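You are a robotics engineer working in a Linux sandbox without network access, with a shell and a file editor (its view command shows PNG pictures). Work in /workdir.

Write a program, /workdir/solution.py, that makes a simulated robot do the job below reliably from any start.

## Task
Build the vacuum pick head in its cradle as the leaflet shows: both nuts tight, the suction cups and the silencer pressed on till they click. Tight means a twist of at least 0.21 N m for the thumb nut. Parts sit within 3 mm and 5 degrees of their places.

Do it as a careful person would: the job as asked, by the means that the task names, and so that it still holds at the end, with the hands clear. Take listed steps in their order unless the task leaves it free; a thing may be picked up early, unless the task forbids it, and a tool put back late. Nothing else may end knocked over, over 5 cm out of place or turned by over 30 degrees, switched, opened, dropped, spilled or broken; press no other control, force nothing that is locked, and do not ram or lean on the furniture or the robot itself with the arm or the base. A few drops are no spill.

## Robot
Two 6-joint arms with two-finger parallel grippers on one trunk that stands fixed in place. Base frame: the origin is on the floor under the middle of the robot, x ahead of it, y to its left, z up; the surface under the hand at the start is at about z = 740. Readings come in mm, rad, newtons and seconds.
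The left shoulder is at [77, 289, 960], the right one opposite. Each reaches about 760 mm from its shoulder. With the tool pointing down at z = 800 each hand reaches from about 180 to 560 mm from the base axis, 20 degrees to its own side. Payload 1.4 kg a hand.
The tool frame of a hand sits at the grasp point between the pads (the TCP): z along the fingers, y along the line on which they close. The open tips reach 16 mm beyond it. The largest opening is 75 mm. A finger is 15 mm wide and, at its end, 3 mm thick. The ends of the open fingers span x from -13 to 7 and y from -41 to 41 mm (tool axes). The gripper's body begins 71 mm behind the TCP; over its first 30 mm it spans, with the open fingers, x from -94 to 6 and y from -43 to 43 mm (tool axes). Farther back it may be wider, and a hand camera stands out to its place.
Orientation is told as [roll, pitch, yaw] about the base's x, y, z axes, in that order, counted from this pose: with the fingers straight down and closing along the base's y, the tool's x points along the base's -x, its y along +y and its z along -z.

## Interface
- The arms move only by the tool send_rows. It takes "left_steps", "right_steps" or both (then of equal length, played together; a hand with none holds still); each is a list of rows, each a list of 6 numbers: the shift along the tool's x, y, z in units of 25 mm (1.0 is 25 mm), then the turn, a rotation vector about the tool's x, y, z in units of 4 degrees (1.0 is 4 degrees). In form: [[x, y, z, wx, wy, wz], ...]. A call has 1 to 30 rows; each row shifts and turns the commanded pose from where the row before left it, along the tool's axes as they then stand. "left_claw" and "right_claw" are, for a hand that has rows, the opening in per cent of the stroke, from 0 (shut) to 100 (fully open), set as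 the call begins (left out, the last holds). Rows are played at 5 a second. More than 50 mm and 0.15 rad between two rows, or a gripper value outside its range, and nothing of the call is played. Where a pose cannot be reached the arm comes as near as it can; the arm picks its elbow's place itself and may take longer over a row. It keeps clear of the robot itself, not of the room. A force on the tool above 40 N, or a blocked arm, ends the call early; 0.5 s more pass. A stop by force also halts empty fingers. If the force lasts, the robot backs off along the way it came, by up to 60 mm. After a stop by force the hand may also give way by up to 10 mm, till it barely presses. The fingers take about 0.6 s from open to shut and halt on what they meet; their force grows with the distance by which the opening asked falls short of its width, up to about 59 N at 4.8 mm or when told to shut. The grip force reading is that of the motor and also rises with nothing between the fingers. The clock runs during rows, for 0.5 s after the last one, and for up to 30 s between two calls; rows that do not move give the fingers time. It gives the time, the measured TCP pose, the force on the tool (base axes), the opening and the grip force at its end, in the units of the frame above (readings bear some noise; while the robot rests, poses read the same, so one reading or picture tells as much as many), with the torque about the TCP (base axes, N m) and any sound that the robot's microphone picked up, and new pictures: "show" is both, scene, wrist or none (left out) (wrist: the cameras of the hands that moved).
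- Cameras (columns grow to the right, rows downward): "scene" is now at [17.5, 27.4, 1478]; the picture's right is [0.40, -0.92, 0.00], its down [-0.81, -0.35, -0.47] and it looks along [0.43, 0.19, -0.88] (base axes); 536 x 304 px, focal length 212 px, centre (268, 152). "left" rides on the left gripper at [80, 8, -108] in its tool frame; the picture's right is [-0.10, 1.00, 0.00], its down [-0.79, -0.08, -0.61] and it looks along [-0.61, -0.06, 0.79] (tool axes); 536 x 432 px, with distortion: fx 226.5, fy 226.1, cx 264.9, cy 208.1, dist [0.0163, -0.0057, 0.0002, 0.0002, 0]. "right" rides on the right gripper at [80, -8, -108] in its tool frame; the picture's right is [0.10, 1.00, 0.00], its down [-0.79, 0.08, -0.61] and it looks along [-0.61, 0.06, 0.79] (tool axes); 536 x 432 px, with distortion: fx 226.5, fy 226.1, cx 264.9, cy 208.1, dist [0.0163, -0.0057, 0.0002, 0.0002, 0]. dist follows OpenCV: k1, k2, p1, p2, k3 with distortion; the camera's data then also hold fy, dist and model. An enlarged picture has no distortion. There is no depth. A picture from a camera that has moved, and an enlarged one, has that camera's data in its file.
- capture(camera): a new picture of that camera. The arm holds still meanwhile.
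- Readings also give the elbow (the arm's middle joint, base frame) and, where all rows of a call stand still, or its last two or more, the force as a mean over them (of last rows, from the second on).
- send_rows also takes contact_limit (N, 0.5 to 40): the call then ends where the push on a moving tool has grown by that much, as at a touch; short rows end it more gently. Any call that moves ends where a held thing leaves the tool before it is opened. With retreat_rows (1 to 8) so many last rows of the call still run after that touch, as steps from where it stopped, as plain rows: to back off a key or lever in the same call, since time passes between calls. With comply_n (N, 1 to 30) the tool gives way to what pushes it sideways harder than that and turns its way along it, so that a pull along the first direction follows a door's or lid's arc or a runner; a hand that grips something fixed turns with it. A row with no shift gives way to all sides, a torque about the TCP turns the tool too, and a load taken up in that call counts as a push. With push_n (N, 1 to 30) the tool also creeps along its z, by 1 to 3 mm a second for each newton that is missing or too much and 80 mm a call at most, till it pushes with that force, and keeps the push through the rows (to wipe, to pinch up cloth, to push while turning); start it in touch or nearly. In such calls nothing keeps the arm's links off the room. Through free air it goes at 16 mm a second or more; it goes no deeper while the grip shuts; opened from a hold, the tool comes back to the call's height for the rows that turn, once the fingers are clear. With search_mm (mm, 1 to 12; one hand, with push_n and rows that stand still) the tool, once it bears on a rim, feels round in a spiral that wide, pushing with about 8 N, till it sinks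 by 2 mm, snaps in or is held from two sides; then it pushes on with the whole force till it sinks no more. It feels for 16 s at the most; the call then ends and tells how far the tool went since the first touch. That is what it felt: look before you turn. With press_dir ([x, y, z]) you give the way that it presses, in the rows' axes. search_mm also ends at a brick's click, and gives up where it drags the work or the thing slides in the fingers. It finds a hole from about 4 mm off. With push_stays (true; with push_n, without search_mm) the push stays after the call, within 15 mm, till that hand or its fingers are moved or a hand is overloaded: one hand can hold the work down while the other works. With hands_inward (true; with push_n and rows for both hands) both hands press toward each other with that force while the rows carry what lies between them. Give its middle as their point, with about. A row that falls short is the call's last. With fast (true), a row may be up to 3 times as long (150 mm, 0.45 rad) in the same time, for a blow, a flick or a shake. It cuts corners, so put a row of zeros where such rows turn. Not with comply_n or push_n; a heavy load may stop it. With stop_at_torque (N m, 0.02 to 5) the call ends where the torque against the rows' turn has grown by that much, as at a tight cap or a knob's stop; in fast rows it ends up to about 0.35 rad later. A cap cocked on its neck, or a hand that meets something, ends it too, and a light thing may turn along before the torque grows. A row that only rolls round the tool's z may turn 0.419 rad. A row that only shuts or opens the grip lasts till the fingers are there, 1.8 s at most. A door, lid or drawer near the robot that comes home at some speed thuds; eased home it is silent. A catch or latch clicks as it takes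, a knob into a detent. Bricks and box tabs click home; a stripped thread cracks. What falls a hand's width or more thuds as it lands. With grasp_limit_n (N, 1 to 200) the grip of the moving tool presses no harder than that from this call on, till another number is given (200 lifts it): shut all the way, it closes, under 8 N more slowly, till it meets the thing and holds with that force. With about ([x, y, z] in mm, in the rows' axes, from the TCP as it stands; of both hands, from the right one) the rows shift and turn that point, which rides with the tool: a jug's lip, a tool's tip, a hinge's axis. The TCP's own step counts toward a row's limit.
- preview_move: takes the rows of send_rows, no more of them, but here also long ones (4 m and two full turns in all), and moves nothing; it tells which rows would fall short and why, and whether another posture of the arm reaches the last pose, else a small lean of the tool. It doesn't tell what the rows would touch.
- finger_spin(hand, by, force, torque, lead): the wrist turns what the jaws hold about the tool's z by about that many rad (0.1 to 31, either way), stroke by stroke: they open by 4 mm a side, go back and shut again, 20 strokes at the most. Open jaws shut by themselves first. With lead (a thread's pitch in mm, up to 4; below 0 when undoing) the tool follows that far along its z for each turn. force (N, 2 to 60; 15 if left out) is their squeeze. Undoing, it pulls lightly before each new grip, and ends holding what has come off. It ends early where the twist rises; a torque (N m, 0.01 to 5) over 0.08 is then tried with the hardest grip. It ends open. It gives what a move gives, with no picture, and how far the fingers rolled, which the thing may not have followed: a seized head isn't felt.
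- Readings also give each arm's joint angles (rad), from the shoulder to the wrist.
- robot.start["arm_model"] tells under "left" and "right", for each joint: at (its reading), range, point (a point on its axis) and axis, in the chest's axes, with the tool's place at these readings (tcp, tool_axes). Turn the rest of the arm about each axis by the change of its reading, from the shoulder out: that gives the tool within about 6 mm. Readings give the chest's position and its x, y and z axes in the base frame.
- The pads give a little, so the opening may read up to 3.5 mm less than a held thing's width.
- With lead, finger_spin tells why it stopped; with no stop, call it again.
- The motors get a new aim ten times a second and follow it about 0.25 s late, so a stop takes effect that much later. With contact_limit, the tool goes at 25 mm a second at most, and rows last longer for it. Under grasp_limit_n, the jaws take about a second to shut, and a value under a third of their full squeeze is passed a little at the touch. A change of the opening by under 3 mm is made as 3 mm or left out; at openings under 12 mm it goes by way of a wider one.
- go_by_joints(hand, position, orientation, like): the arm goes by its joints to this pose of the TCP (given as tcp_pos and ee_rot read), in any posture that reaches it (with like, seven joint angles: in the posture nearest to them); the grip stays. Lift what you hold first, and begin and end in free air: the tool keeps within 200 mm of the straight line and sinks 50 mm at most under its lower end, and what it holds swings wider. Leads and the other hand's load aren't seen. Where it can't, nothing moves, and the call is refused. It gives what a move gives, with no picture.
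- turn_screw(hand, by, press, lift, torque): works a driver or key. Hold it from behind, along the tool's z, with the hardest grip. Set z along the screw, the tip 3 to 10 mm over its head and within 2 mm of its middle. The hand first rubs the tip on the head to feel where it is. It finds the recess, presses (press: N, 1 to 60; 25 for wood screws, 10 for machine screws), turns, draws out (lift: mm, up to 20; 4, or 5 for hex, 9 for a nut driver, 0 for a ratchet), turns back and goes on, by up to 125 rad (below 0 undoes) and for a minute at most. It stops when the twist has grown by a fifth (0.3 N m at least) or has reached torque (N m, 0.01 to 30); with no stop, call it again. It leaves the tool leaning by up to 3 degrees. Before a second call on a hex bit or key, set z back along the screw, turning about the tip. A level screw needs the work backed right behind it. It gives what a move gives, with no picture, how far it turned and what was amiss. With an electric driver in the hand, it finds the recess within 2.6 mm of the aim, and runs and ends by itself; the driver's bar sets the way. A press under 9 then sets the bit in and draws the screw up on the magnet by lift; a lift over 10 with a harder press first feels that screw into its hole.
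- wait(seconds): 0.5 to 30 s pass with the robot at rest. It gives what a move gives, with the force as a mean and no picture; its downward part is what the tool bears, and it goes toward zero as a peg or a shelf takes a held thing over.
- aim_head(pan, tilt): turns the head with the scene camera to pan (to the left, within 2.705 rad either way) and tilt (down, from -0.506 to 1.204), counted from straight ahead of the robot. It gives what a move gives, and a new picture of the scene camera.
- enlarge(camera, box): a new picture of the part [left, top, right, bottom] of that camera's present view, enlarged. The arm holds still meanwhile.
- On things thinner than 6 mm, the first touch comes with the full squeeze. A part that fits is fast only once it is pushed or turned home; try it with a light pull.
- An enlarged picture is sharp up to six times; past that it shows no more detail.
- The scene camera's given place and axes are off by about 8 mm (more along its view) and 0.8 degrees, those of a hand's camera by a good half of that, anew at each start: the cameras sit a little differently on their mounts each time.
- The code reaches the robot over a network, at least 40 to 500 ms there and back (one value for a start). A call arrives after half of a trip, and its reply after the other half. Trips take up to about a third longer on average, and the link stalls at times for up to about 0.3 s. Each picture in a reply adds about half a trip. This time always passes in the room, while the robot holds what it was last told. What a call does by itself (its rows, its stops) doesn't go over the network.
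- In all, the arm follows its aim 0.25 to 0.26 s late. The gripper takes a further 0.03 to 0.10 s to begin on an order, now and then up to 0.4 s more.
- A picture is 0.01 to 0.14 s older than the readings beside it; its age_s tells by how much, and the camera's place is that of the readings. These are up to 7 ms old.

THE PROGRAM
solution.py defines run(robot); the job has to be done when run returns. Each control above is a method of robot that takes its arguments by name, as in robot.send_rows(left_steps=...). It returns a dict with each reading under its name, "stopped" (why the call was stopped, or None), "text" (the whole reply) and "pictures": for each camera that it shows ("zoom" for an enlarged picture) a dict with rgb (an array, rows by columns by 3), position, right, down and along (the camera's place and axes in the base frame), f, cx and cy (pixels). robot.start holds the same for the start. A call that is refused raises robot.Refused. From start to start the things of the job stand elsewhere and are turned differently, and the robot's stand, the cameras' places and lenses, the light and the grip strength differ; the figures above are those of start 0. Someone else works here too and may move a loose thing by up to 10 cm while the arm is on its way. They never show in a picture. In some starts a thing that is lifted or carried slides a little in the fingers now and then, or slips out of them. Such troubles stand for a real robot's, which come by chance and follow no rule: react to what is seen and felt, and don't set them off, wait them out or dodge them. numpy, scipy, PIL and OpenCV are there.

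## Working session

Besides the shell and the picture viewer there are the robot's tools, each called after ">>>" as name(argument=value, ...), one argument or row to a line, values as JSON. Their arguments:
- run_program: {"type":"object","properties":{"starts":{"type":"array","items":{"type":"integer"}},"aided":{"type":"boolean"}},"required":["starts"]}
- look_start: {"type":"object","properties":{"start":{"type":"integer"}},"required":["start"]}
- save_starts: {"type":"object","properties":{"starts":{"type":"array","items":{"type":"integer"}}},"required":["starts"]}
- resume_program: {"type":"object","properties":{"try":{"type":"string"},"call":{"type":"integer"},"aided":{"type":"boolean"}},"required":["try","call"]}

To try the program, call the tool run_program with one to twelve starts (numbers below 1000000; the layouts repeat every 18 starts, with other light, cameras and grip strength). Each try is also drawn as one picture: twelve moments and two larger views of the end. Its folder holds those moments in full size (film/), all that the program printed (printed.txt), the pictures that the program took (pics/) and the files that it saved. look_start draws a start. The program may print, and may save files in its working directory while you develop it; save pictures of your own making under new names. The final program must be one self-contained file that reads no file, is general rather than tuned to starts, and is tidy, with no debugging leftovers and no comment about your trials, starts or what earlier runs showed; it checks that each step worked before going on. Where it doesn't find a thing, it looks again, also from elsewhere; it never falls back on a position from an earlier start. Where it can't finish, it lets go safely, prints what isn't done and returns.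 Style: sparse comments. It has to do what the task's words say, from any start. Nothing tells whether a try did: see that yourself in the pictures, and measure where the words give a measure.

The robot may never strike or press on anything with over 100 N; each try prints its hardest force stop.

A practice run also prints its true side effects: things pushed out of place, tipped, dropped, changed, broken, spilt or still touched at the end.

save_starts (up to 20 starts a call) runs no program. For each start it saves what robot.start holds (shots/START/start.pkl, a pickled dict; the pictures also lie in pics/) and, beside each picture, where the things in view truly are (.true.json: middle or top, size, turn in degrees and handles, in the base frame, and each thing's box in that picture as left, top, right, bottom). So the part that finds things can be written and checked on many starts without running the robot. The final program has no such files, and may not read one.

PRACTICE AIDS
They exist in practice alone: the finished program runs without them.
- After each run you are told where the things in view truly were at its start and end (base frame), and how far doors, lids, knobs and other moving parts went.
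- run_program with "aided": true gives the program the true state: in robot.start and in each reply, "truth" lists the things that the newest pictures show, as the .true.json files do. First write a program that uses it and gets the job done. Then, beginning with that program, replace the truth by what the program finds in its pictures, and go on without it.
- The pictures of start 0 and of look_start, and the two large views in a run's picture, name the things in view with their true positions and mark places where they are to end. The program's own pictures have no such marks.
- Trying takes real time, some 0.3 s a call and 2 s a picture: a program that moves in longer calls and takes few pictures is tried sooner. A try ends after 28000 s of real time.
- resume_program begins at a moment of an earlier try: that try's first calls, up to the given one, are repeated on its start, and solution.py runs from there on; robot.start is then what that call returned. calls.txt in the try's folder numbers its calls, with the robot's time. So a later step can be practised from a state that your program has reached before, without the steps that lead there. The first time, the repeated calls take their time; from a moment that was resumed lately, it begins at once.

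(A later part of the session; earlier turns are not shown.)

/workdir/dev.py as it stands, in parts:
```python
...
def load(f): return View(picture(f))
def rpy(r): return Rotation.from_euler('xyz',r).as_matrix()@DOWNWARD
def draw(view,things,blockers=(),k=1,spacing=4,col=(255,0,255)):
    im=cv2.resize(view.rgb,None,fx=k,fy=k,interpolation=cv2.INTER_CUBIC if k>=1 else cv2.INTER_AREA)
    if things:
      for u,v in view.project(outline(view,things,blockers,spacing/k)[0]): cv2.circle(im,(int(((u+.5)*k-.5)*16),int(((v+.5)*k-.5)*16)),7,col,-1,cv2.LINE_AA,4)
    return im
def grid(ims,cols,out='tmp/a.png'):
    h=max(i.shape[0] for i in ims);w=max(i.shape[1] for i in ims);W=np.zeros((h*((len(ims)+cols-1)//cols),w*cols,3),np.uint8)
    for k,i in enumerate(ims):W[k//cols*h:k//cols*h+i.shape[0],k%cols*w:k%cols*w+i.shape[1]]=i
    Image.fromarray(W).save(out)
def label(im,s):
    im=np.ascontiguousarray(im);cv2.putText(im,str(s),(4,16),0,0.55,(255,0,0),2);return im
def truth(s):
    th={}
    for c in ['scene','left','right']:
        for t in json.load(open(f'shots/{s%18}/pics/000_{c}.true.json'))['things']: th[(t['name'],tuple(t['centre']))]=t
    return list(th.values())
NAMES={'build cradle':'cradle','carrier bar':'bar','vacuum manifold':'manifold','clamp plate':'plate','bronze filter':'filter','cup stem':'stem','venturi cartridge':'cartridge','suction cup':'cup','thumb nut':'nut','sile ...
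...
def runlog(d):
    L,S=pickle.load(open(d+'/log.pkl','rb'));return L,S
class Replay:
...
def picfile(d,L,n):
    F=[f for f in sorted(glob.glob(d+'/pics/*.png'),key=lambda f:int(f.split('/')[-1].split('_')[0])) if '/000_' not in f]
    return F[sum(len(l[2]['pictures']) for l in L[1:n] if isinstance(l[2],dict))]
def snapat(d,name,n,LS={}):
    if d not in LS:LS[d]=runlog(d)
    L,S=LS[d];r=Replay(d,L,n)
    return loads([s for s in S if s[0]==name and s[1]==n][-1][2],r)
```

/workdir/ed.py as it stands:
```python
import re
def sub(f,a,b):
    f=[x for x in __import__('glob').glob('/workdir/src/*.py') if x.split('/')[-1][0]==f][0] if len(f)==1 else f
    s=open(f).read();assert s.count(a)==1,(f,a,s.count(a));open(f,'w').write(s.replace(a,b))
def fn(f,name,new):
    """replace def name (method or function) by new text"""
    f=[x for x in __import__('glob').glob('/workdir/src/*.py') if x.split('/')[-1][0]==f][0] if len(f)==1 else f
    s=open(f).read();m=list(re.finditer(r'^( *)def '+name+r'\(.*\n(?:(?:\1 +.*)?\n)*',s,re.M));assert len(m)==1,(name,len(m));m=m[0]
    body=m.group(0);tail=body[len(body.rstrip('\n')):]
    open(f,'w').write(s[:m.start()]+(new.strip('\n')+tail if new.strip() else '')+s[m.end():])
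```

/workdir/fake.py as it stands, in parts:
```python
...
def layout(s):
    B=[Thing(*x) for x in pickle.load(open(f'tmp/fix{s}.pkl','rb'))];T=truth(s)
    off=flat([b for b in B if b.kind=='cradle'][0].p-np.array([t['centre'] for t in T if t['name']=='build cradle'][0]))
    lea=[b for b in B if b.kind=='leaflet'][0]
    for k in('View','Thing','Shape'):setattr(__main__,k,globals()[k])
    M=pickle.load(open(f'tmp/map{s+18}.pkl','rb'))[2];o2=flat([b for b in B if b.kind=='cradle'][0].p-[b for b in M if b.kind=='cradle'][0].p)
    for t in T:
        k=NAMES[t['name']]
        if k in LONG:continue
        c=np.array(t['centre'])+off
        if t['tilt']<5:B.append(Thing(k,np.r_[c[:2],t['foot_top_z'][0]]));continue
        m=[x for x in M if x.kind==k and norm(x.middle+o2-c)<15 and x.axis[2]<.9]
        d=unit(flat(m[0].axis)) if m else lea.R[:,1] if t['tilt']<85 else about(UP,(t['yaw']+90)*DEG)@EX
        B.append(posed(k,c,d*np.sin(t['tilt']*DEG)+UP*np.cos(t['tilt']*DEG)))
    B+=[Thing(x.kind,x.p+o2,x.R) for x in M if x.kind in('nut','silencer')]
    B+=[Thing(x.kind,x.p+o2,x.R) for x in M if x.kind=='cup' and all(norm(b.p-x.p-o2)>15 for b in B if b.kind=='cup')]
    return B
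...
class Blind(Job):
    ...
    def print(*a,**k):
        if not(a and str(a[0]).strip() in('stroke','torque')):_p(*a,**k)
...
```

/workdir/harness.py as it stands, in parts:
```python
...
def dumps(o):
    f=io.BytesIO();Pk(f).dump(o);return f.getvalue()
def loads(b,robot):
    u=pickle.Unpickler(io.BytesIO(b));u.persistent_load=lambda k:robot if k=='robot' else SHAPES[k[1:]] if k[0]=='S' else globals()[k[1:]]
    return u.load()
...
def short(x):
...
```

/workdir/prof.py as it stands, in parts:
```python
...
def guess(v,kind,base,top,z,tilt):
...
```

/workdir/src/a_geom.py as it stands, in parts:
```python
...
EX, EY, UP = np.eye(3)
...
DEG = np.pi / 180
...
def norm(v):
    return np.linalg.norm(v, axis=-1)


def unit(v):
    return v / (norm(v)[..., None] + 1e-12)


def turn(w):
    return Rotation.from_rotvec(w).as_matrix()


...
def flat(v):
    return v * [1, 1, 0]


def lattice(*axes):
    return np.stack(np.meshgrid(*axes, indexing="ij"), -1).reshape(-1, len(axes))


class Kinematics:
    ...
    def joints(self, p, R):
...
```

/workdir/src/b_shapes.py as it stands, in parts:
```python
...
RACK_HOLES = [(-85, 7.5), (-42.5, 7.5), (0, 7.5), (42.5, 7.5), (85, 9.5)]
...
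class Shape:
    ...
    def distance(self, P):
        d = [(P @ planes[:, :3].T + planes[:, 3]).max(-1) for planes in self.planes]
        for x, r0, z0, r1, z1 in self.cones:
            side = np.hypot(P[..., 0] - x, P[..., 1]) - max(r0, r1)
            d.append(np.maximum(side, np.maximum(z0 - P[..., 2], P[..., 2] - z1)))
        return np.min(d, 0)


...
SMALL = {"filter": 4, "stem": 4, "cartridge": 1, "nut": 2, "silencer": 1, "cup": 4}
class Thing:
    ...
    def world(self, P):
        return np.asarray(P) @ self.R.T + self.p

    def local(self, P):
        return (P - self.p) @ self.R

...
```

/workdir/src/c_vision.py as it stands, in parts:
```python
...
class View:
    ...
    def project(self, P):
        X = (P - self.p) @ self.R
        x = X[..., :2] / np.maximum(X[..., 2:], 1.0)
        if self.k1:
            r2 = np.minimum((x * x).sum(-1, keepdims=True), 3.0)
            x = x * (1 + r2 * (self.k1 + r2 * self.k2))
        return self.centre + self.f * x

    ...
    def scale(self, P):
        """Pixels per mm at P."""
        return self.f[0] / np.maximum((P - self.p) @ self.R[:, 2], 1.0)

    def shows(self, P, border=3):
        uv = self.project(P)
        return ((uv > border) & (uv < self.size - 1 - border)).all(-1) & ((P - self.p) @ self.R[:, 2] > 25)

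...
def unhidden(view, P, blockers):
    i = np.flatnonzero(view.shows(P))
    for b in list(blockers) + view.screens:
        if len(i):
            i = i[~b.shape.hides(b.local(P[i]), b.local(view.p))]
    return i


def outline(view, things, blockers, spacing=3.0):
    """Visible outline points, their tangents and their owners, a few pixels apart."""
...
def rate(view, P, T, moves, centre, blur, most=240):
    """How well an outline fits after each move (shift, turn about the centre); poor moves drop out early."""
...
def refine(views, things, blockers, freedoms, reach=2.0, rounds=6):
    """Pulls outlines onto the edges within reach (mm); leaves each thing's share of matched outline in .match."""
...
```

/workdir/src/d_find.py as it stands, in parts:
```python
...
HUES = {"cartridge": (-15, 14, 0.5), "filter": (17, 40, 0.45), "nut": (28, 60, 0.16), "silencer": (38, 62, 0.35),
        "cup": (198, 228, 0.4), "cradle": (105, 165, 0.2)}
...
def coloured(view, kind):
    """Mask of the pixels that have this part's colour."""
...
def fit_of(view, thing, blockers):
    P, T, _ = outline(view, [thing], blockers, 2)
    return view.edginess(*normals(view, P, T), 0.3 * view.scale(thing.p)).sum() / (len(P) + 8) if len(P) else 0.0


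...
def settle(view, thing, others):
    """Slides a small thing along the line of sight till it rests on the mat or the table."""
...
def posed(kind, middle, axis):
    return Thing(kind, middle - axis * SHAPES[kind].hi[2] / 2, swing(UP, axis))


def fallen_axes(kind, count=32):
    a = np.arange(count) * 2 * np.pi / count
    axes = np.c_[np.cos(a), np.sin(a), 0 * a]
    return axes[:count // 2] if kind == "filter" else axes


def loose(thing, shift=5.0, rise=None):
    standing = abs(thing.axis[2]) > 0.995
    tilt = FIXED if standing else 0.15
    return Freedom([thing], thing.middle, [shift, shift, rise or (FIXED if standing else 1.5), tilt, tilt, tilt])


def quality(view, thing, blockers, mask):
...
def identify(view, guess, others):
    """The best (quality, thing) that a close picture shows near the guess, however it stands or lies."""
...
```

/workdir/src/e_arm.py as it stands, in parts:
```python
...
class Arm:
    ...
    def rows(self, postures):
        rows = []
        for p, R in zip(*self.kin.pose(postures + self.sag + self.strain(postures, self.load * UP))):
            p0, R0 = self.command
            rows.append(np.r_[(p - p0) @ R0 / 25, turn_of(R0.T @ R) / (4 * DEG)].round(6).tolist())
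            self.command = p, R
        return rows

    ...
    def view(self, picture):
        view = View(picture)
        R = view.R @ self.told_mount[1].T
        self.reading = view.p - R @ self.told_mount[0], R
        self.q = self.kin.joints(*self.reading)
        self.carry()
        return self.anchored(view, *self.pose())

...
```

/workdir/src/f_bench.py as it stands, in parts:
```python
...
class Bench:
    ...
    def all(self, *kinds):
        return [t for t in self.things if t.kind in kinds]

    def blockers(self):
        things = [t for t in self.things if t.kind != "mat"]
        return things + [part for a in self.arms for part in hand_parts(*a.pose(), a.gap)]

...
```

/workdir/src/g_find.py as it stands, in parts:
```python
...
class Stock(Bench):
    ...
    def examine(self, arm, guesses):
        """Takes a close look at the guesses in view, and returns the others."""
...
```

View /workdir/tmp/a.png

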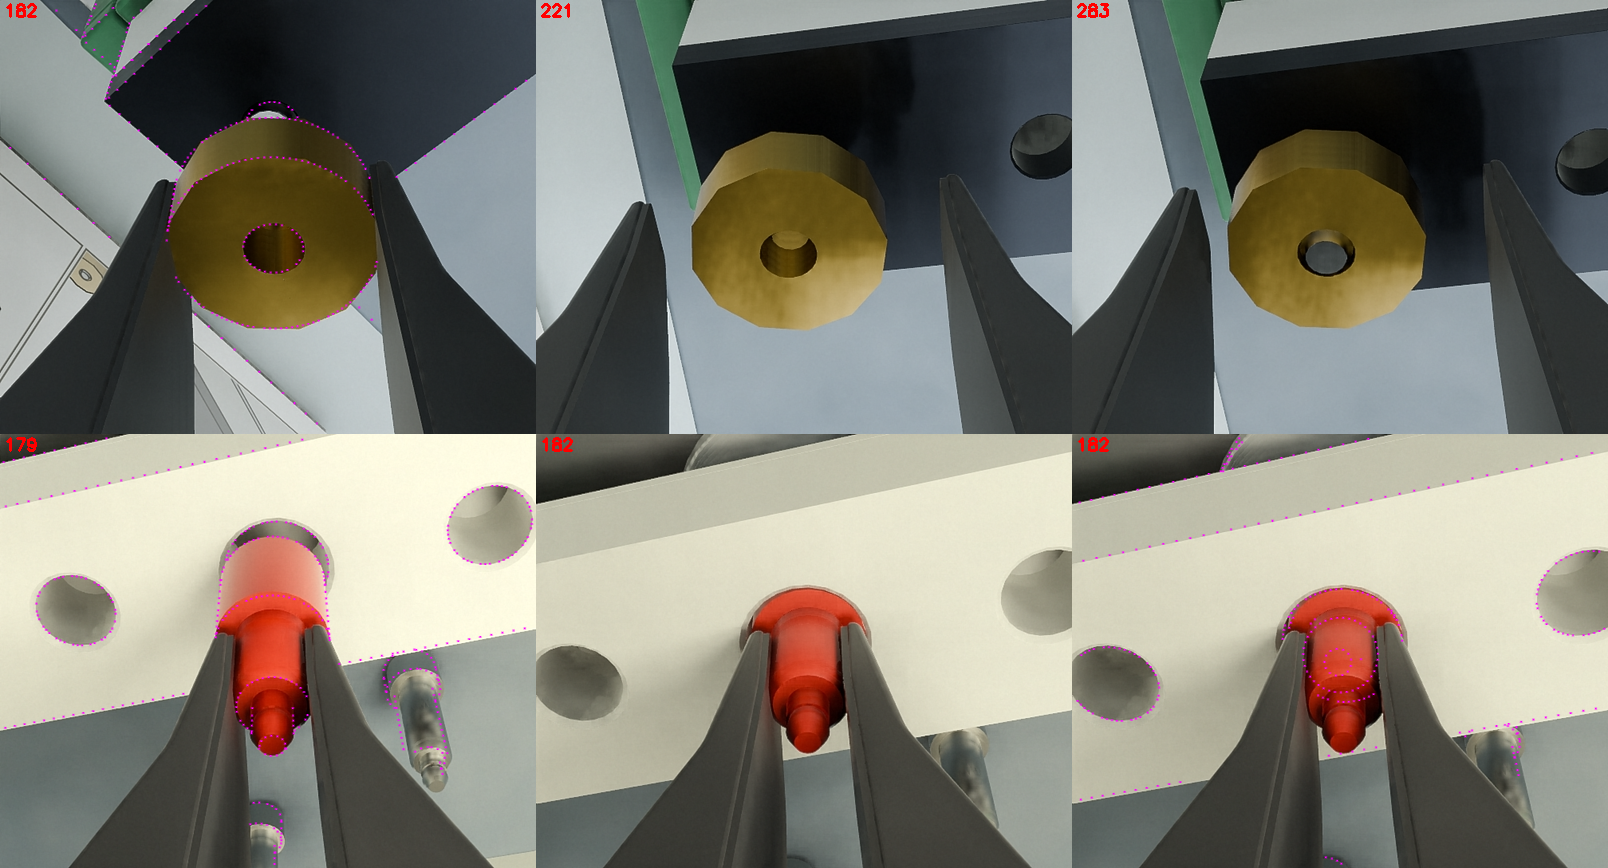

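```bash
cd /workdir && export OMP_NUM_THREADS=1 && cat > tr.py <<'E'
"""tr.py 020_0 kind a b : truth of a kind whenever it changes"""
from dev import *
d=glob.glob('runs/'+sys.argv[1].replace('_','_start'))[0];L,S=runlog(d);seen=set()
for n in range(int(sys.argv[3]),min(len(L),int(sys.argv[4])+1)):
    r=L[n][2]
    if isinstance(r,dict):
        for t in r.get('truth') or []:
            k=(tuple(t['centre']),t.get('yaw'),t.get('tilt'),tuple(t.get('foot_top_z',[]))) if NAMES.get(t['name'])==sys.argv[2] else None
            if k and k not in seen:seen.add(k);print(n,*k,end=' | ')
print()
E
python tr.py 020_0 nut 205 400; python -c "
from dev import *
L,S=runlog('runs/020_start0');print(L[279][2]['text'][:900])"
```

```text
337 (518.0, 298.0, 824.0) 158.0 0 (816.0, 833.0) | 
t: 408.3
left_tcp_pos: [512.6, 285.1, 834.3]
left_ee_rot: [0.004, -0.021, -2.048]
left_force: [0.2, 0.0, 0.4]
left_moment: [-0.03, -0.06, 0.04]
left_finger_gap: 23.7
left_grip_force: 5.3
left_joint angles: [0.115, 0.738, 0.0, 1.396, 1.012, 1.55, -1.932]
left_elbow: [256.0, 277.0, 1154.7]
right_tcp_pos: [497.6, -278.6, 1203.3]
right_ee_rot: [0.003, -1.241, 0.044]
right_force: [0.2, 0.0, 0.4]
right_moment: [-0.04, 0.04, -0.03]
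right_finger_gap: 75.0
right_grip_force: 0.0
right_joint angles: [0.051, -0.099, 0.0, 1.501, 0.499, 1.573, 0.002]
right_elbow: [54.0, -300.1, 1223.0]
left joints allow a turn about the tool's z of: [0.0, -4.014]
chest position: [0.2, 0.1, 960.1]
chest axes: [[1.0, 0.0, 0.0], [0.0, 1.0, 0.0], [0.0, 0.0, 1.0]]
head pan, tilt: [0.002, 1.1]
stopped in row 13 (left hand): the held thing left the tool; the commanded pose is now the measured one
```

```bash
cd /workdir && export OMP_NUM_THREADS=1 && cat >> dev.py <<'E'
def joints_log(d,side='left'):
    """[(n,name,t,rows(cmd joints),q)]"""
    L,S=runlog(d);s=int(d.split('start')[1]);st=None;out=[]
    nm,n0,_=S[0];a=getattr(snapat(d,nm,n0)[0],side);p,R=a.command;kin=a.kin
    for n in range(n0,len(L)):
        nm,k,r=L[n]
        if not isinstance(r,dict):continue
        C=[]
        for x in np.array(k.get(side+'_steps',[])):p,R=p+R@x[:3]*25,R@turn(x[3:]*4*DEG);C.append(kin.joints(p,R))
        if side+'_tcp_pos' in r:
            P=np.array(r[side+'_tcp_pos']),rpy(r[side+'_ee_rot'])
            if 'now the measured' in r['text'] and C:p,R=P
            out.append((n,nm,r['t'],np.array(C or [kin.joints(p,R)]),kin.joints(*P),len(C),r))
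    return out
E
cat > t31.py <<'E'
from dev import *
np.set_printoptions(precision=1)
for d in ['runs/020_start0','runs/020_start9']:
    J=joints_log(d);F=[[] for _ in range(6)]
    M=[j for j in J if j[5]]
    for a,b,c in zip(M,M[1:],M[2:]):
        if c[5]==1 and norm(c[4]-b[4])<.05:
            for j in range(6):
                m1,m2=b[4][j]-a[4][j],c[4][j]-b[4][j]
                if b[5]<4 and m1*m2<0 and min(abs(m1),abs(m2))>.002:F[j].append(np.sign(m2)*((c[3][-1]-c[4])-(b[3][-1]-b[4]))[j]*500)
    print(d,[np.percentile(f,[20,50,80]) for f in F if f],[len(f) for f in F])
J=joints_log('runs/020_start0');q0=[j for j in J if j[0]==183][0][4]
for j in J:
    if 183<=j[0]<=203:print(j[0],j[5],j[2],(j[3][-1]-q0)*1e3,(j[4]-q0)*1e3,(j[3][-1]-j[4])*1e3)
E
python t31.py
```

```text
runs/020_start0 [array([-0.4,  0.1,  0.5]), array([ 4.7,  7.4, 10.9]), array([-0.8,  2. ,  6.5]), array([-2.6,  0.3,  4.1]), array([-0.2,  1.2,  2.4]), array([1.7, 2.2, 2.9])] [20, 18, 32, 48, 13, 8]
runs/020_start9 [array([0.3, 0.4, 1.1]), array([10.1, 10.1, 10.1]), array([-2.2,  0.7,  4. ]), array([2.5, 2.7, 3. ]), array([1.2, 2.4, 2.9])] [4, 0, 1, 4, 4, 6]
183 3 259.3 [-1.5 11.9  5.6 -1.9  3.8 -2.8] [0. 0. 0. 0. 0. 0.] [-1.5 11.9  5.6 -1.9  3.8 -2.8]
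184 3 260.6 [ -1.9   3.2 -31.1  30.2   2.5  -3.2] [ -2.2  -1.9 -10.   20.9  -0.9  -2.7] [  0.3   5.  -21.1   9.3   3.4  -0.5]
185 1 261.6 [ 3.2  3.4 -7.9 14.3  9.3  6.5] [ 1.5 -1.2 -4.7 13.3  5.3  0.9] [ 1.7  4.6 -3.2  1.   4.1  5.6]
187 1 263.1 [  3.1  28.1 -27.6  25.6  -2.5   5.2] [ 2.8  2.8 -3.  14.1  1.3 -0.4] [  0.3  25.3 -24.6  11.5  -3.8   5.6]
188 1 264.0 [ -1.1   6.  -32.5  15.9  -2.7   5.6] [ 1.9  1.  -4.4 12.7  3.   5.4] [ -3.    4.9 -28.1   3.2  -5.7   0.1]
189 1 265.0 [  0.6   2.6 -35.6  15.3  -3.3  -2.1] [ -0.7   3.7 -17.   14.   -0.7   2.3] [  1.3  -1.1 -18.6   1.3  -2.6  -4.4]
190 1 265.9 [  2.1   0.5 -27.4  27.8   3.   -3.6] [  2.1   0.2 -10.7  12.3   1.2   1.2] [ -0.    0.3 -16.6  15.5   1.8  -4.8]
192 9 268.9 [ 3.2 42.7 -7.  -1.4 11.6 -5. ] [ 2.4  0.6  4.2 -2.9  1.3  3.5] [  0.7  42.1 -11.2   1.5  10.3  -8.5]
194 3 270.7 [ 0.9 10.6 -7.5  3.8  2.3  1.9] [ 1.6 -1.4  4.  -1.2 -1.4  4.6] [ -0.6  12.  -11.5   5.    3.7  -2.7]
195 3 272.1 [  0.7  -2.3 -35.1  30.    1.1   1.5] [ 0.8 -3.8 -3.  12.3 -2.1  4.1] [ -0.1   1.5 -32.1  17.7   3.2  -2.5]
196 1 273.1 [ -5.6  11.6 -29.8  17.1   7.3  -3.3] [-1.7 -0.4 -6.8  9.4  4.1  2.4] [ -3.8  12.  -23.    7.7   3.3  -5.7]
197 1 274.0 [ -0.6   1.  -21.8  24.5  -1.    2. ] [ 1.8 -2.4 -4.2 11.2  0.8  3. ] [ -2.3   3.4 -17.6  13.3  -1.9  -1. ]
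198 1 275.0 [ -5.7   0.7 -24.8  19.8   3.6   1.5] [-2.7 -1.6 -6.1 14.   2.   3.6] [ -3.    2.4 -18.6   5.8   1.6  -2.2]
199 1 275.9 [ -0.6   9.1 -27.1  18.4   0.9   1. ] [ 2.2 -0.3 -7.3 13.   1.4  3.5] [ -2.8   9.4 -19.9   5.4  -0.5  -2.5]
201 1 277.4 [ -7.2  19.2 -32.8  26.5  -3.2  -5.7] [-3.5  0.2 -5.8 12.7 -1.1  1.9] [ -3.7  19.  -26.9  13.8  -2.1  -7.6]
202 1 278.5 [ -1.9  -1.3 -34.6  21.2   2.   -6.9] [  0.9  -1.3 -12.5  15.3   1.1  -1. ] [ -2.8   0.1 -22.2   5.9   0.9  -5.8]
```

```bash
cd /workdir && export OMP_NUM_THREADS=1 && cat > t32.py <<'E'
from dev import *
ims=[]
for s,cs in ((5,[(641,-13,770)]),(13,[(565,-179,770)]),(10,[(589,55,752)]),(15,[(486,-66,759),(498,-222,746),(415,-272,769)]),(4,[(323,-237,746),(530,-205,750)])):
    d=f'runs/020_start{s}';L,S=runlog(d);ex=[x for x in S if x[0]=='examine']
    for c in cs:
        c0=np.array(c,float);row=[]
        for n in range(1,len(L)):
            if L[n][0]!='enlarge' or L[n][1]['camera']=='scene' or not [x for x in ex if x[1]<=n]:continue
            b,(arm,_),_=snapat(d,'examine',[x for x in ex if x[1]<=n][-1][1]);b.robot.n=n;v=arm.view(b.robot.enlarge()['pictures']['zoom'])
            c=c0+flat(b.built[0].p-np.array(truth(s)[0]['centre']))
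            if len(unhidden(v,(c+25*unit(v.p-c))[None],b.blockers())) and v.shows(c,15):
                k=2.2/v.scale(c);u=v.project(c);row.append(label(cv2.warpAffine(v.rgb,np.c_[np.eye(2)*k,100-k*u],(200,200),flags=cv2.INTER_CUBIC),f'{s}:{n} {v.scale(c):.1f}'))
        ims+=row[:4]
        print(s,c,len(row))
grid(ims,8)
E
python t32.py
```

```text
5 [641.282   0.666 770.   ] 5
13 [ 553.687 -177.623  770.   ] 8
10 [609.667  53.668 752.   ] 17
15 [483.593 -68.392 759.   ] 12
15 [ 495.593 -224.392  746.   ] 6
15 [ 412.593 -274.392  769.   ] 2
4 [ 312.249 -236.068  746.   ] 0
4 [ 519.249 -204.068  750.   ] 6
```

View /workdir/tmp/a.png

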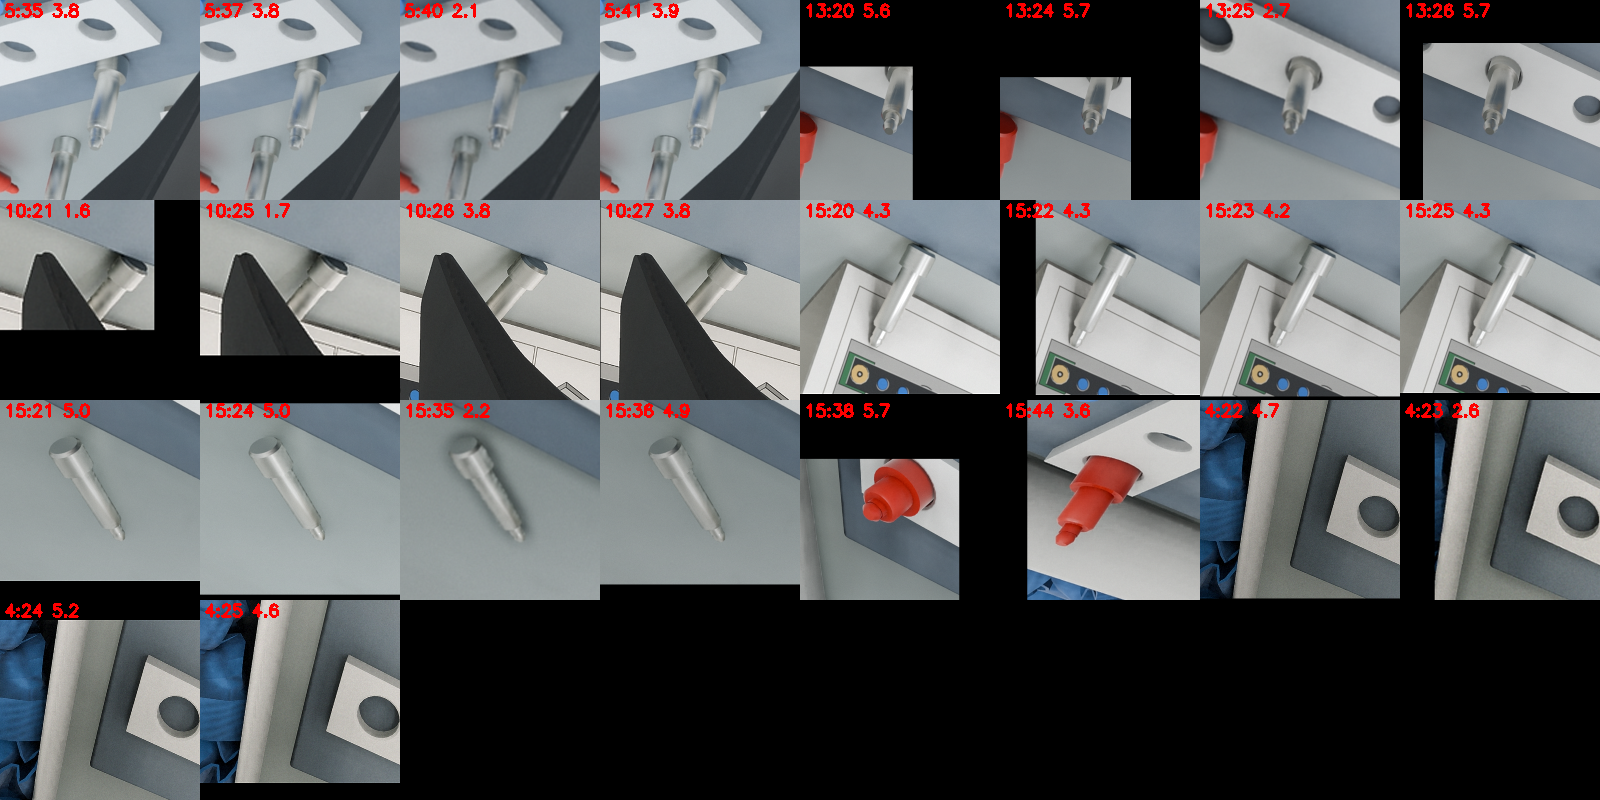

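```bash
cd /workdir && export OMP_NUM_THREADS=1 && cat > t33.py <<'E'
"""collect identify cases -> tmp/id.pkl"""
from dev import *
import dev
C=[];_i=dev.identify
class Stop(Exception):pass
for d in sorted(glob.glob('runs/020_*'))[int(sys.argv[1])::2]:
    s=int(d.split('start')[1]);L,S=runlog(d)
    for nm,n,blob in S:
        if nm!='examine' or L[n][0]!='enlarge' or (s==0 and n>100):continue
        b,a,k=loads(blob,Replay(d,L,n))
        def ident(v,g,o):
            C.append((d,b.robot.n-1,dumps((v,g,o)),flat(b.built[0].p-np.array(truth(s)[0]['centre']))));return _i(v,g,o)
        dev.identify=ident
        try:b.examine(*a)
        except AssertionError:pass
pickle.dump(C,open(f'tmp/id{sys.argv[1]}.pkl','wb'));print(len(C))
E
(python t33.py 0 & python t33.py 1; wait)
cat > t34.py <<'E'
from dev import *
def cases():
    for d,n,blob,off in sum((pickle.load(open(f,'rb')) for f in sorted(glob.glob('tmp/id?.pkl'))),[]):
        v,g,o=loads(blob,None);L=LS.setdefault(d,None) or runlog(d)[0];LS[d]=L;v.rgb=np.array(Image.open(picfile(d,L,n)).convert('RGB'));v.blurred={};s=int(d.split('start')[1])
        T=[(np.array(t['centre'])+off,t['tilt']) for t in truth(s) if NAMES[t['name']]==g.kind]
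        T=[t for t in T if norm(v.project(t[0])-v.project(g.middle))/v.scale(g.middle)<26 and all(norm(x.middle-t[0])>10 for x in o if x.kind in SMALL)]
        yield s,n,v,g,o,(T or [None])[0]
LS={}
if __name__=='__main__':
    ims=[]
    for s,n,v,g,o,T in cases():
        t0=time.time();q,t=identify(v,g,o)
        if T or q>float(sys.argv[1]):ims.append(label(draw(v,[t],[x for x in o if x.kind!='mat'],k=.37,spacing=4),f'{s}:{n} {q:.2f} {t.match:.2f} '+(f'{norm(t.middle-T[0]):.0f}' if T else 'no')))
    grid(ims,8);print(len(ims),time.time()-t0)
E
time python t34.py 0.3
```

```text
Traceback (most recent call last):
  File "/workdir/t33.py", line 9, in <module>
    if nm!='examine' or L[n][0]!='enlarge' or (s==0 and n>100):continue
                        ~^^^
IndexError: list index out of range
Traceback (most recent call last):
  File "/workdir/t33.py", line 9, in <module>
    if nm!='examine' or L[n][0]!='enlarge' or (s==0 and n>100):continue
                        ~^^^
IndexError: list index out of range
Traceback (most recent call last):
  File "/workdir/t34.py", line 14, in <module>
    grid(ims,8);print(len(ims),time.time()-t0)
    ~~~~^^^^^^^
  File "/workdir/dev.py", line 16, in grid
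    h=max(i.shape[0] for i in ims);w=max(i.shape[1] for i in ims);W=np.zeros((h*((len(ims)+cols-1)//cols),w*cols,3),np.uint8)
ValueError: max() iterable argument is empty

real	0m0.577s
user	0m0.503s
sys	0m0.053s
```

View /workdir/tmp/a.png

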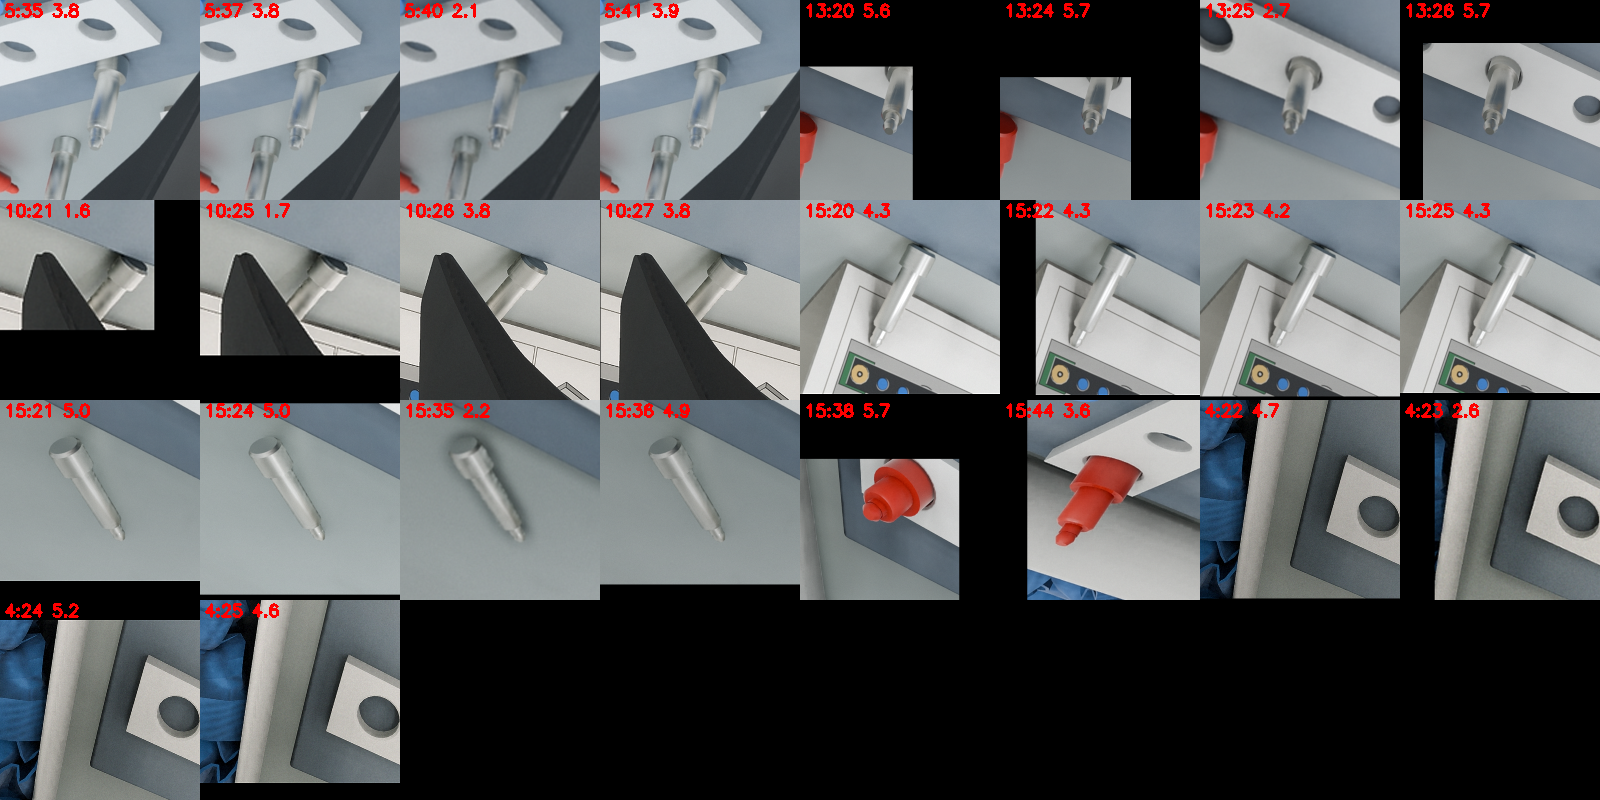

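```bash
cd /workdir && export OMP_NUM_THREADS=1 && sed -i "s/if nm!='examine' or L/if nm!='examine' or n>=len(L) or L/" t33.py && (python t33.py 0 & python t33.py 1; wait); time python t34.py 0.3
```

```text
50
77
88 2.9098572731018066
real	3m23.141s
user	3m9.660s
sys	0m0.646s
```

View /workdir/tmp/a.png

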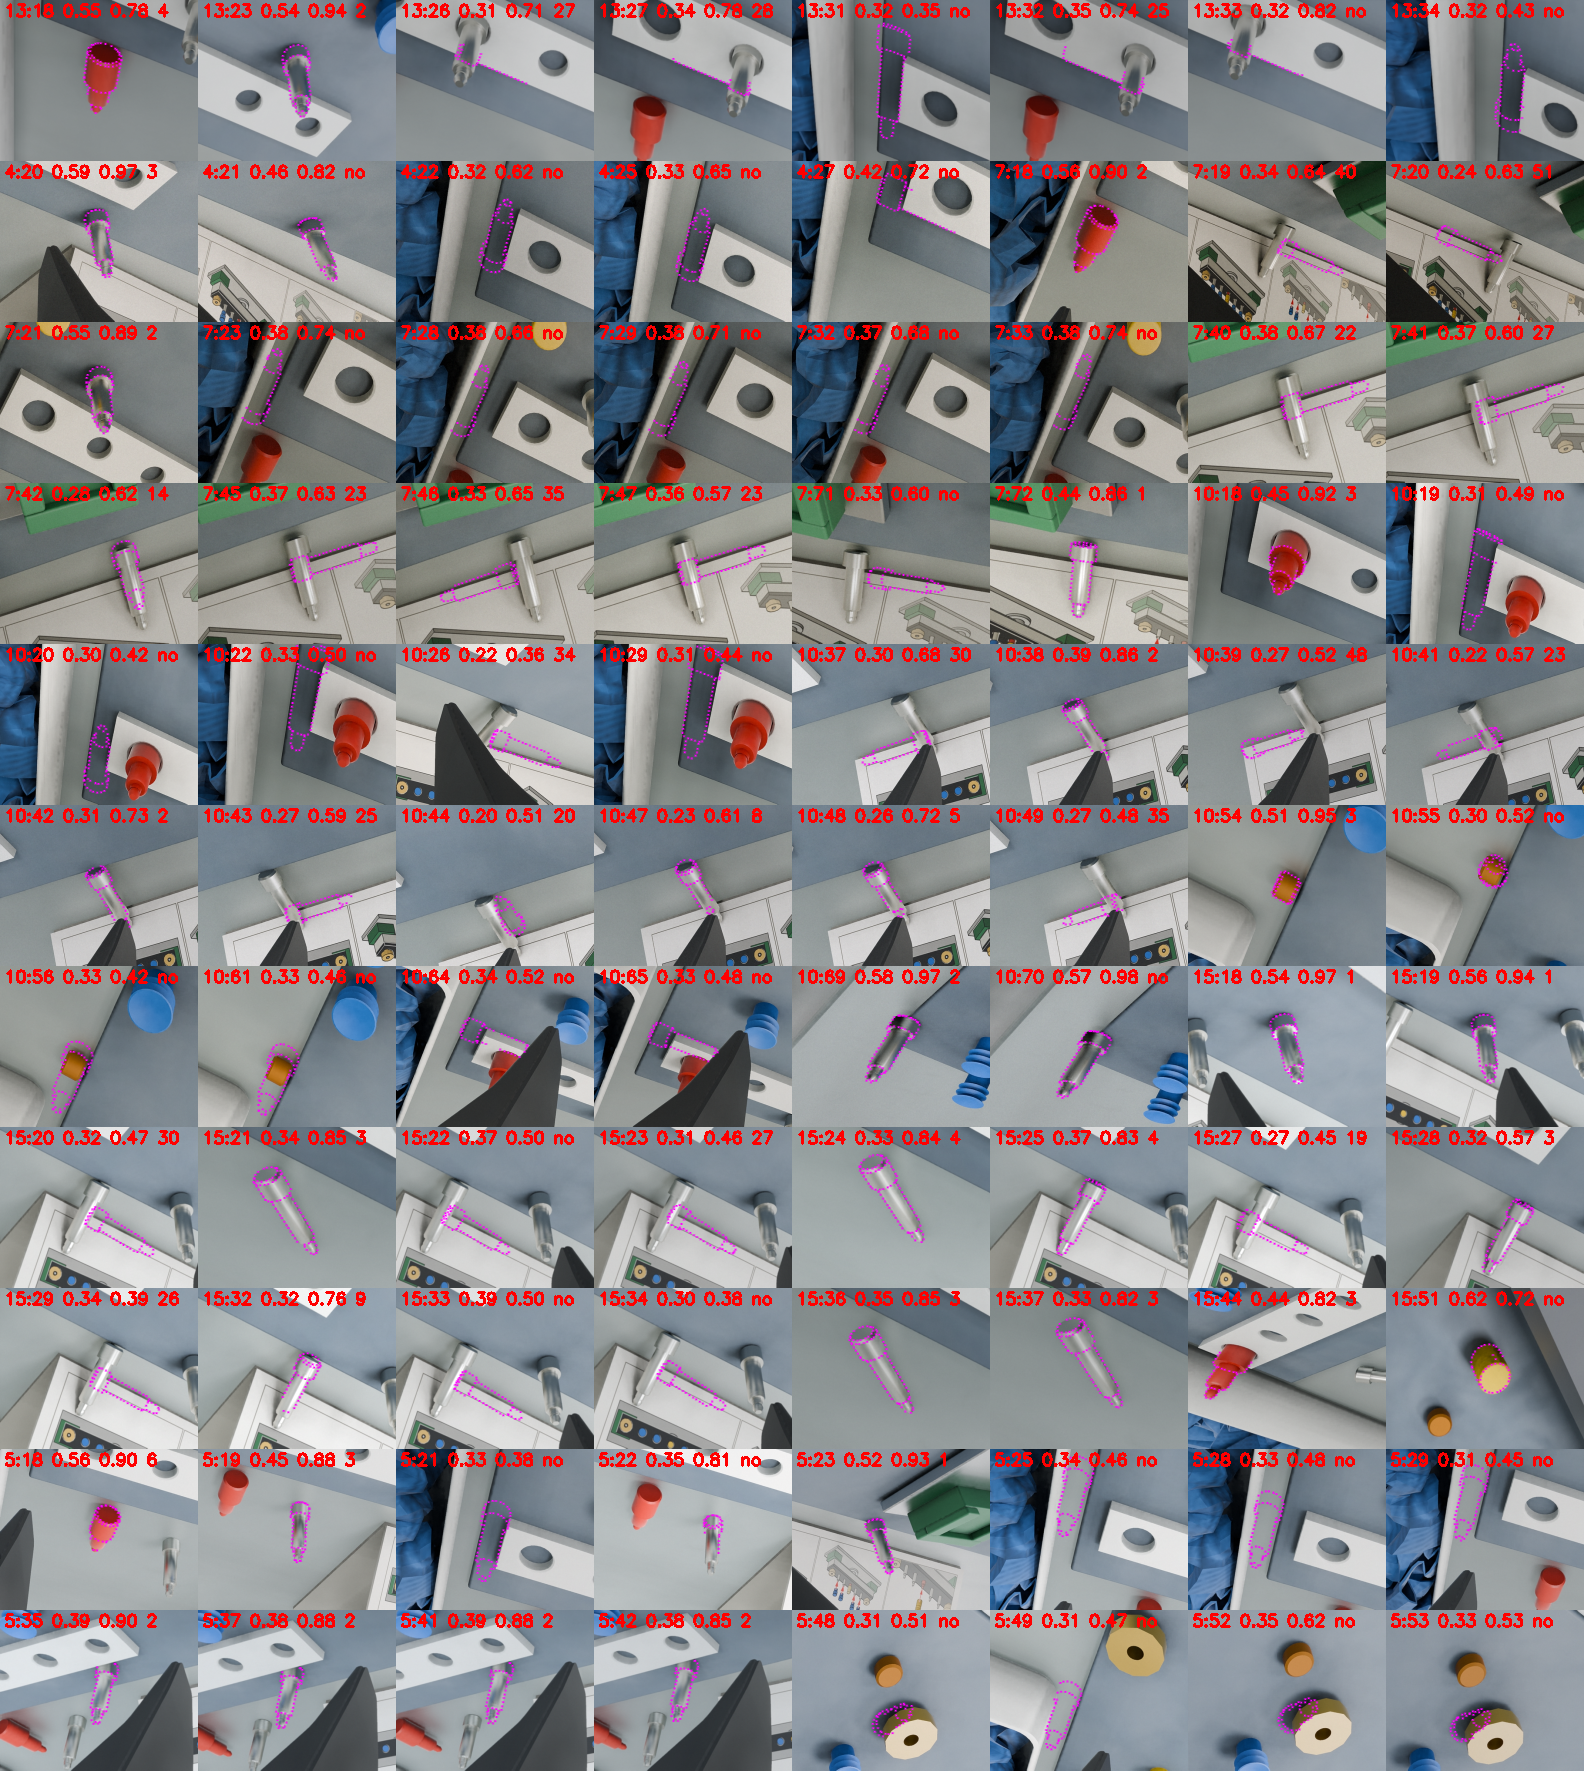

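```bash
cd /workdir && export OMP_NUM_THREADS=1 && cp -r src tmp/src_020 && python - <<'E'
from ed import *
fn('d','try_poses','''
def try_poses(view, kind, spots, axes, step, keep):
    """The best few poses with the middle at one of the spots and one of the axes."""
    centre, found = spots.mean(0), []
    for axis in axes:
        P, T, _ = outline(view, [posed(kind, centre, axis)], [], max(2.0, 1.6 * view.scale(centre)))
        if len(P) <= 10:
            continue
        blur, moves = 0.5 * step * view.scale(centre), np.c_[spots - centre, 0 * spots]
        score = rate(view, P, T, moves, centre, blur, 100)
        if kind not in HUES and axis[2] < 0.9:
            # a long edge fits just as well further along; a stem does not
            i = np.argsort(-score)[:40]
            slid = [rate(view, P, T, moves[i] + np.r_[d * axis, 0, 0, 0], centre, blur, 100) for d in (-25, 25)]
            score, rest = np.zeros(len(spots)), score[i] - 0.8 * np.mean(slid, 0)
            score[i] = rest
        for _ in range(keep):
            i = score.argmax()
            found.append((score[i], posed(kind, spots[i], axis)))
            score = score * (norm(spots - spots[i]) > 12)
    return found
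''')
fn('d','identify','''
def rack_holes(others):
    return [rack.world([x, 0, 0]) for rack in others if rack.kind == "rack" for x, _ in RACK_HOLES]


def possible(thing, others):
    """Whether a part can rest like this: not inside another thing, and leaning only where something bears it."""
    if thing.upright and any(norm(flat(thing.p - hole)) < 5 for hole in rack_holes(others)):
        return True
    P = thing.world(lattice([0], [0], np.linspace(0, thing.height, 5)))
    room = np.min([t.shape.distance(t.local(P)) for t in others if t.kind != "mat"], 0)
    return room[1:4].min() > -1 and not (0.3 < abs(thing.axis[2]) < 0.97 and room[2:].min() > 12)


def conviction(view, thing, others):
    blockers = [t for t in others if t.kind != "mat"]
    refine([view], [thing], blockers, [loose(thing, rise=1.0)], 1.0, 3)
    slid = [fit_of(view, Thing(thing.kind, thing.p + d * thing.axis, thing.R), blockers) for d in (-25, 25)]
    fit = quality(view, thing, blockers, coloured(view, thing.kind) if thing.kind in HUES else None)
    thing.parts = thing.match, fit, np.mean(slid)
    return thing.match * (fit - 0.8 * np.mean(slid) * (thing.kind not in HUES)) * possible(thing, others)


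def identify(view, guess, others):
    """The best (conviction, thing) that a close picture shows near the guess, however it stands or lies."""
    kind, result = guess.kind, [(0.0, guess)]
    tilts = (90, 76, 60, 47) if guess.height > 40 else (90,) if kind == "filter" else (180, 90)
    for tilt in (0,) + tilts:
        axes = (fallen_axes(kind, 48) if tilt % 180 else EX[None]) * np.sin(tilt * DEG) + UP * np.cos(tilt * DEG)
        sample = posed(kind, guess.middle, axes[0])
        settle(view, sample, others)
        spots = sample.middle + lattice(*[np.arange(-21, 22, 1.5)] * 2, [0])
        found = try_poses(view, kind, spots, axes, 1.5, 1 if tilt else 3)
        if not tilt and guess.height > 40:
            found += [(1.0, Thing(kind, hole)) for hole in rack_holes(others) if norm(hole - sample.p) < 35]
        for _, thing in sorted(found, key=lambda f: -f[0])[:4]:
            for reach in (3.0, 1.5):
                settle(view, thing, others)
                refine([view], [thing], [t for t in others if t.kind != "mat"], [loose(thing)], reach, 2)
            result.append((conviction(view, thing, others) * (0.9 if tilt else 1), thing))
        if max(q for q, _ in result) > 0.42 and (tilt or 180 not in tilts):
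            break
    return max(result, key=lambda f: f[0])
''')
E
cat > t35.py <<'E'
from t34 import *
R=[]
for k,(s,n,v,g,o,T) in enumerate(cases()):
    if k%2!=int(sys.argv[1]):continue
    t0=time.time();q,t=identify(v,g,o)
    off=flat([x for x in o if x.kind=='cradle'][0].p-np.array(truth(s)[0]['centre']))
    e=min([(norm(t.middle-off-x['centre']),x['tilt']) for x in truth(s) if NAMES[x['name']]==g.kind]or[(99,0)])
    ok=e[0]<7 and abs(e[1]-np.degrees(np.arccos(t.axis[2].clip(-1,1))))<8
    R.append((s,n,g.kind,q,ok,T is not None,np.round(getattr(t,'parts',0),2),draw(v,[t],[x for x in o if x.kind!='mat'],k=.37,spacing=4),time.time()-t0))
pickle.dump(R,open(f'tmp/r{sys.argv[1]}.pkl','wb'))
E
cat > t35.sh <<'E'
python t35.py 0 & python t35.py 1; wait
python - <<'F'
from dev import *
R=sorted(sum((pickle.load(open(f'tmp/r{k}.pkl','rb')) for k in(0,1)),[]),key=lambda r:r[3])
f=lambda r:f'{r[0]}:{r[1]}{r[2][0]} {r[3]:.2f}{r[6]}'
A=[r for r in R if r[4]];B=[r for r in R if not r[4]][::-1];M=[r for r in R if r[5] and not r[4]]
print('ok',len(A),*map(f,A[:8]));print('false',*map(f,B[:8]));print('missed',*[f'{r[0]}:{r[1]}' for r in M],'time',np.mean([r[-1] for r in R]))
grid([label(r[7],f(r)[:12]) for r in A[:4]+B[:4]+M[:8]],8)
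F
E
sh t35.sh
```

```text
ok 47 15:30s 0.10[0.59 0.3  0.14] 7:41s 0.16[0.72 0.34 0.12] 13:40s 0.17[0.61 0.32 0.06] 7:45s 0.17[0.82 0.33 0.12] 7:46s 0.19[0.75 0.36 0.1 ] 15:37s 0.20[0.84 0.34 0.09] 7:47s 0.21[0.79 0.37 0.11] 15:24s 0.22[0.86 0.36 0.09]
false 15:51s 0.44[0.7  0.63 0.25] 15:29s 0.21[0.78 0.4  0.12] 10:70s 0.18[0.73 0.33 0.07] 10:65s 0.16[0.59 0.37 0.08] 4:26s 0.15[0.61 0.36 0.11] 5:29s 0.15[0.5  0.35 0.03] 5:22s 0.15[0.63 0.3  0.06] 7:72s 0.14[0.63 0.35 0.12]
missed 13:26 7:20 10:44 10:18 13:32 13:27 7:42 15:28 7:72 15:29 time 3.6665103191465844
```

View /workdir/tmp/a.png

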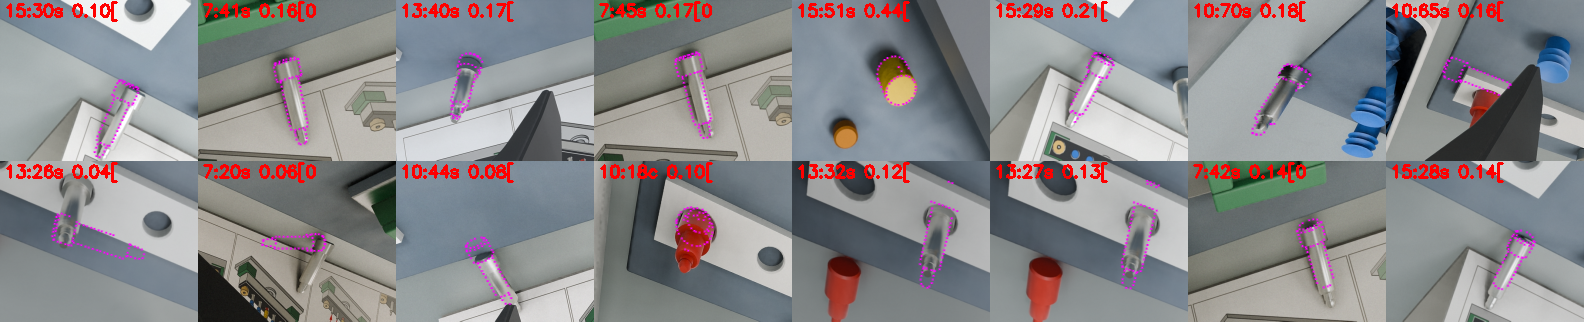

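```bash
cd /workdir && export OMP_NUM_THREADS=1 && cat > t36.py <<'E'
from t34 import *
import dev
_c=dev.conviction
def c(v,t,o):
    r=_c(v,t,o)
    if t.upright:print('  ',short(t),round(r,2),np.round(t.parts,2),possible(t,o))
    return r
dev.conviction=c
for s,n,v,g,o,T in cases():
    if f'{s}:{n}' in sys.argv:print(s,n,T,short(g),short(rack_holes(o)),short(v.p));identify(v,g,o)
E
python t36.py 13:27 10:18 10:70 13:40
```

```text
13 27 (array([ 553.687, -177.623,  770.   ]), 0) stem[575.4,-224.8,752.1]/87.5 ([546.1,-49.7,746.0] [545.8,-92.2,746.0] [545.5,-134.7,746.0] [545.2,-177.2,746.0] [544.9,-219.7,746.0]) [399.1,-189.3,986.5]
   stem[544.9,-177.1,745.8] 0.01 [0.44 0.13 0.13] True
   stem[548.5,-220.3,746.0] -0.0 [0.11 0.03 0.05] True
   stem[551.6,-179.0,746.3] 0.0 [0.97 0.29 0.16] False
   stem[540.5,-180.2,745.9] 0.0 [0.51 0.14 0.1 ] False
13 40 None stem[637.0,13.1,750.5]/92.5 ([546.1,-49.7,746.0] [545.8,-92.2,746.0] [545.5,-134.7,746.0] [545.2,-177.2,746.0] [544.9,-219.7,746.0]) [403.8,214.5,988.1]
   stem[590.7,8.1,745.5] 0.17 [0.61 0.32 0.06] True
   stem[580.3,18.6,746.0] 0.04 [0.39 0.16 0.09] True
   stem[601.2,11.3,745.7] 0.04 [0.31 0.16 0.04] True
10 18 (array([ 535.667, -173.332,  769.   ]), 0) cartridge[532.2,-173.5,746.0] ([529.1,-1.7,746.0] [528.8,-44.2,746.0] [528.6,-86.7,746.0] [528.3,-129.2,746.0] [528.0,-171.7,746.0]) [402.7,-168.3,971.6]
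   cartridge[528.1,-171.9,746.0] 0.06 [0.47 0.14 0.06] True
   cartridge[532.6,-174.3,747.1] 0.0 [0.94 0.46 0.09] False
   cartridge[522.6,-186.2,746.1] 0.0 [0.42 0.03 0.09] False
   cartridge[521.8,-171.6,746.1] 0.0 [0.45 0.1  0.1 ] False
10 70 None stem[257.5,-201.5,752.9]/90.4 ([529.1,-1.7,746.0] [528.8,-44.2,746.0] [528.6,-86.7,746.0] [528.3,-129.2,746.0] [528.0,-171.7,746.0]) [208.5,238.5,981.4]
   stem[254.3,-169.0,746.1] 0.0 [0.97 0.57 0.09] False
   stem[253.8,-164.5,739.5] 0.0 [0.71 0.33 0.11] False
   stem[249.6,-143.3,739.9] 0.03 [0.4  0.16 0.11] True
```

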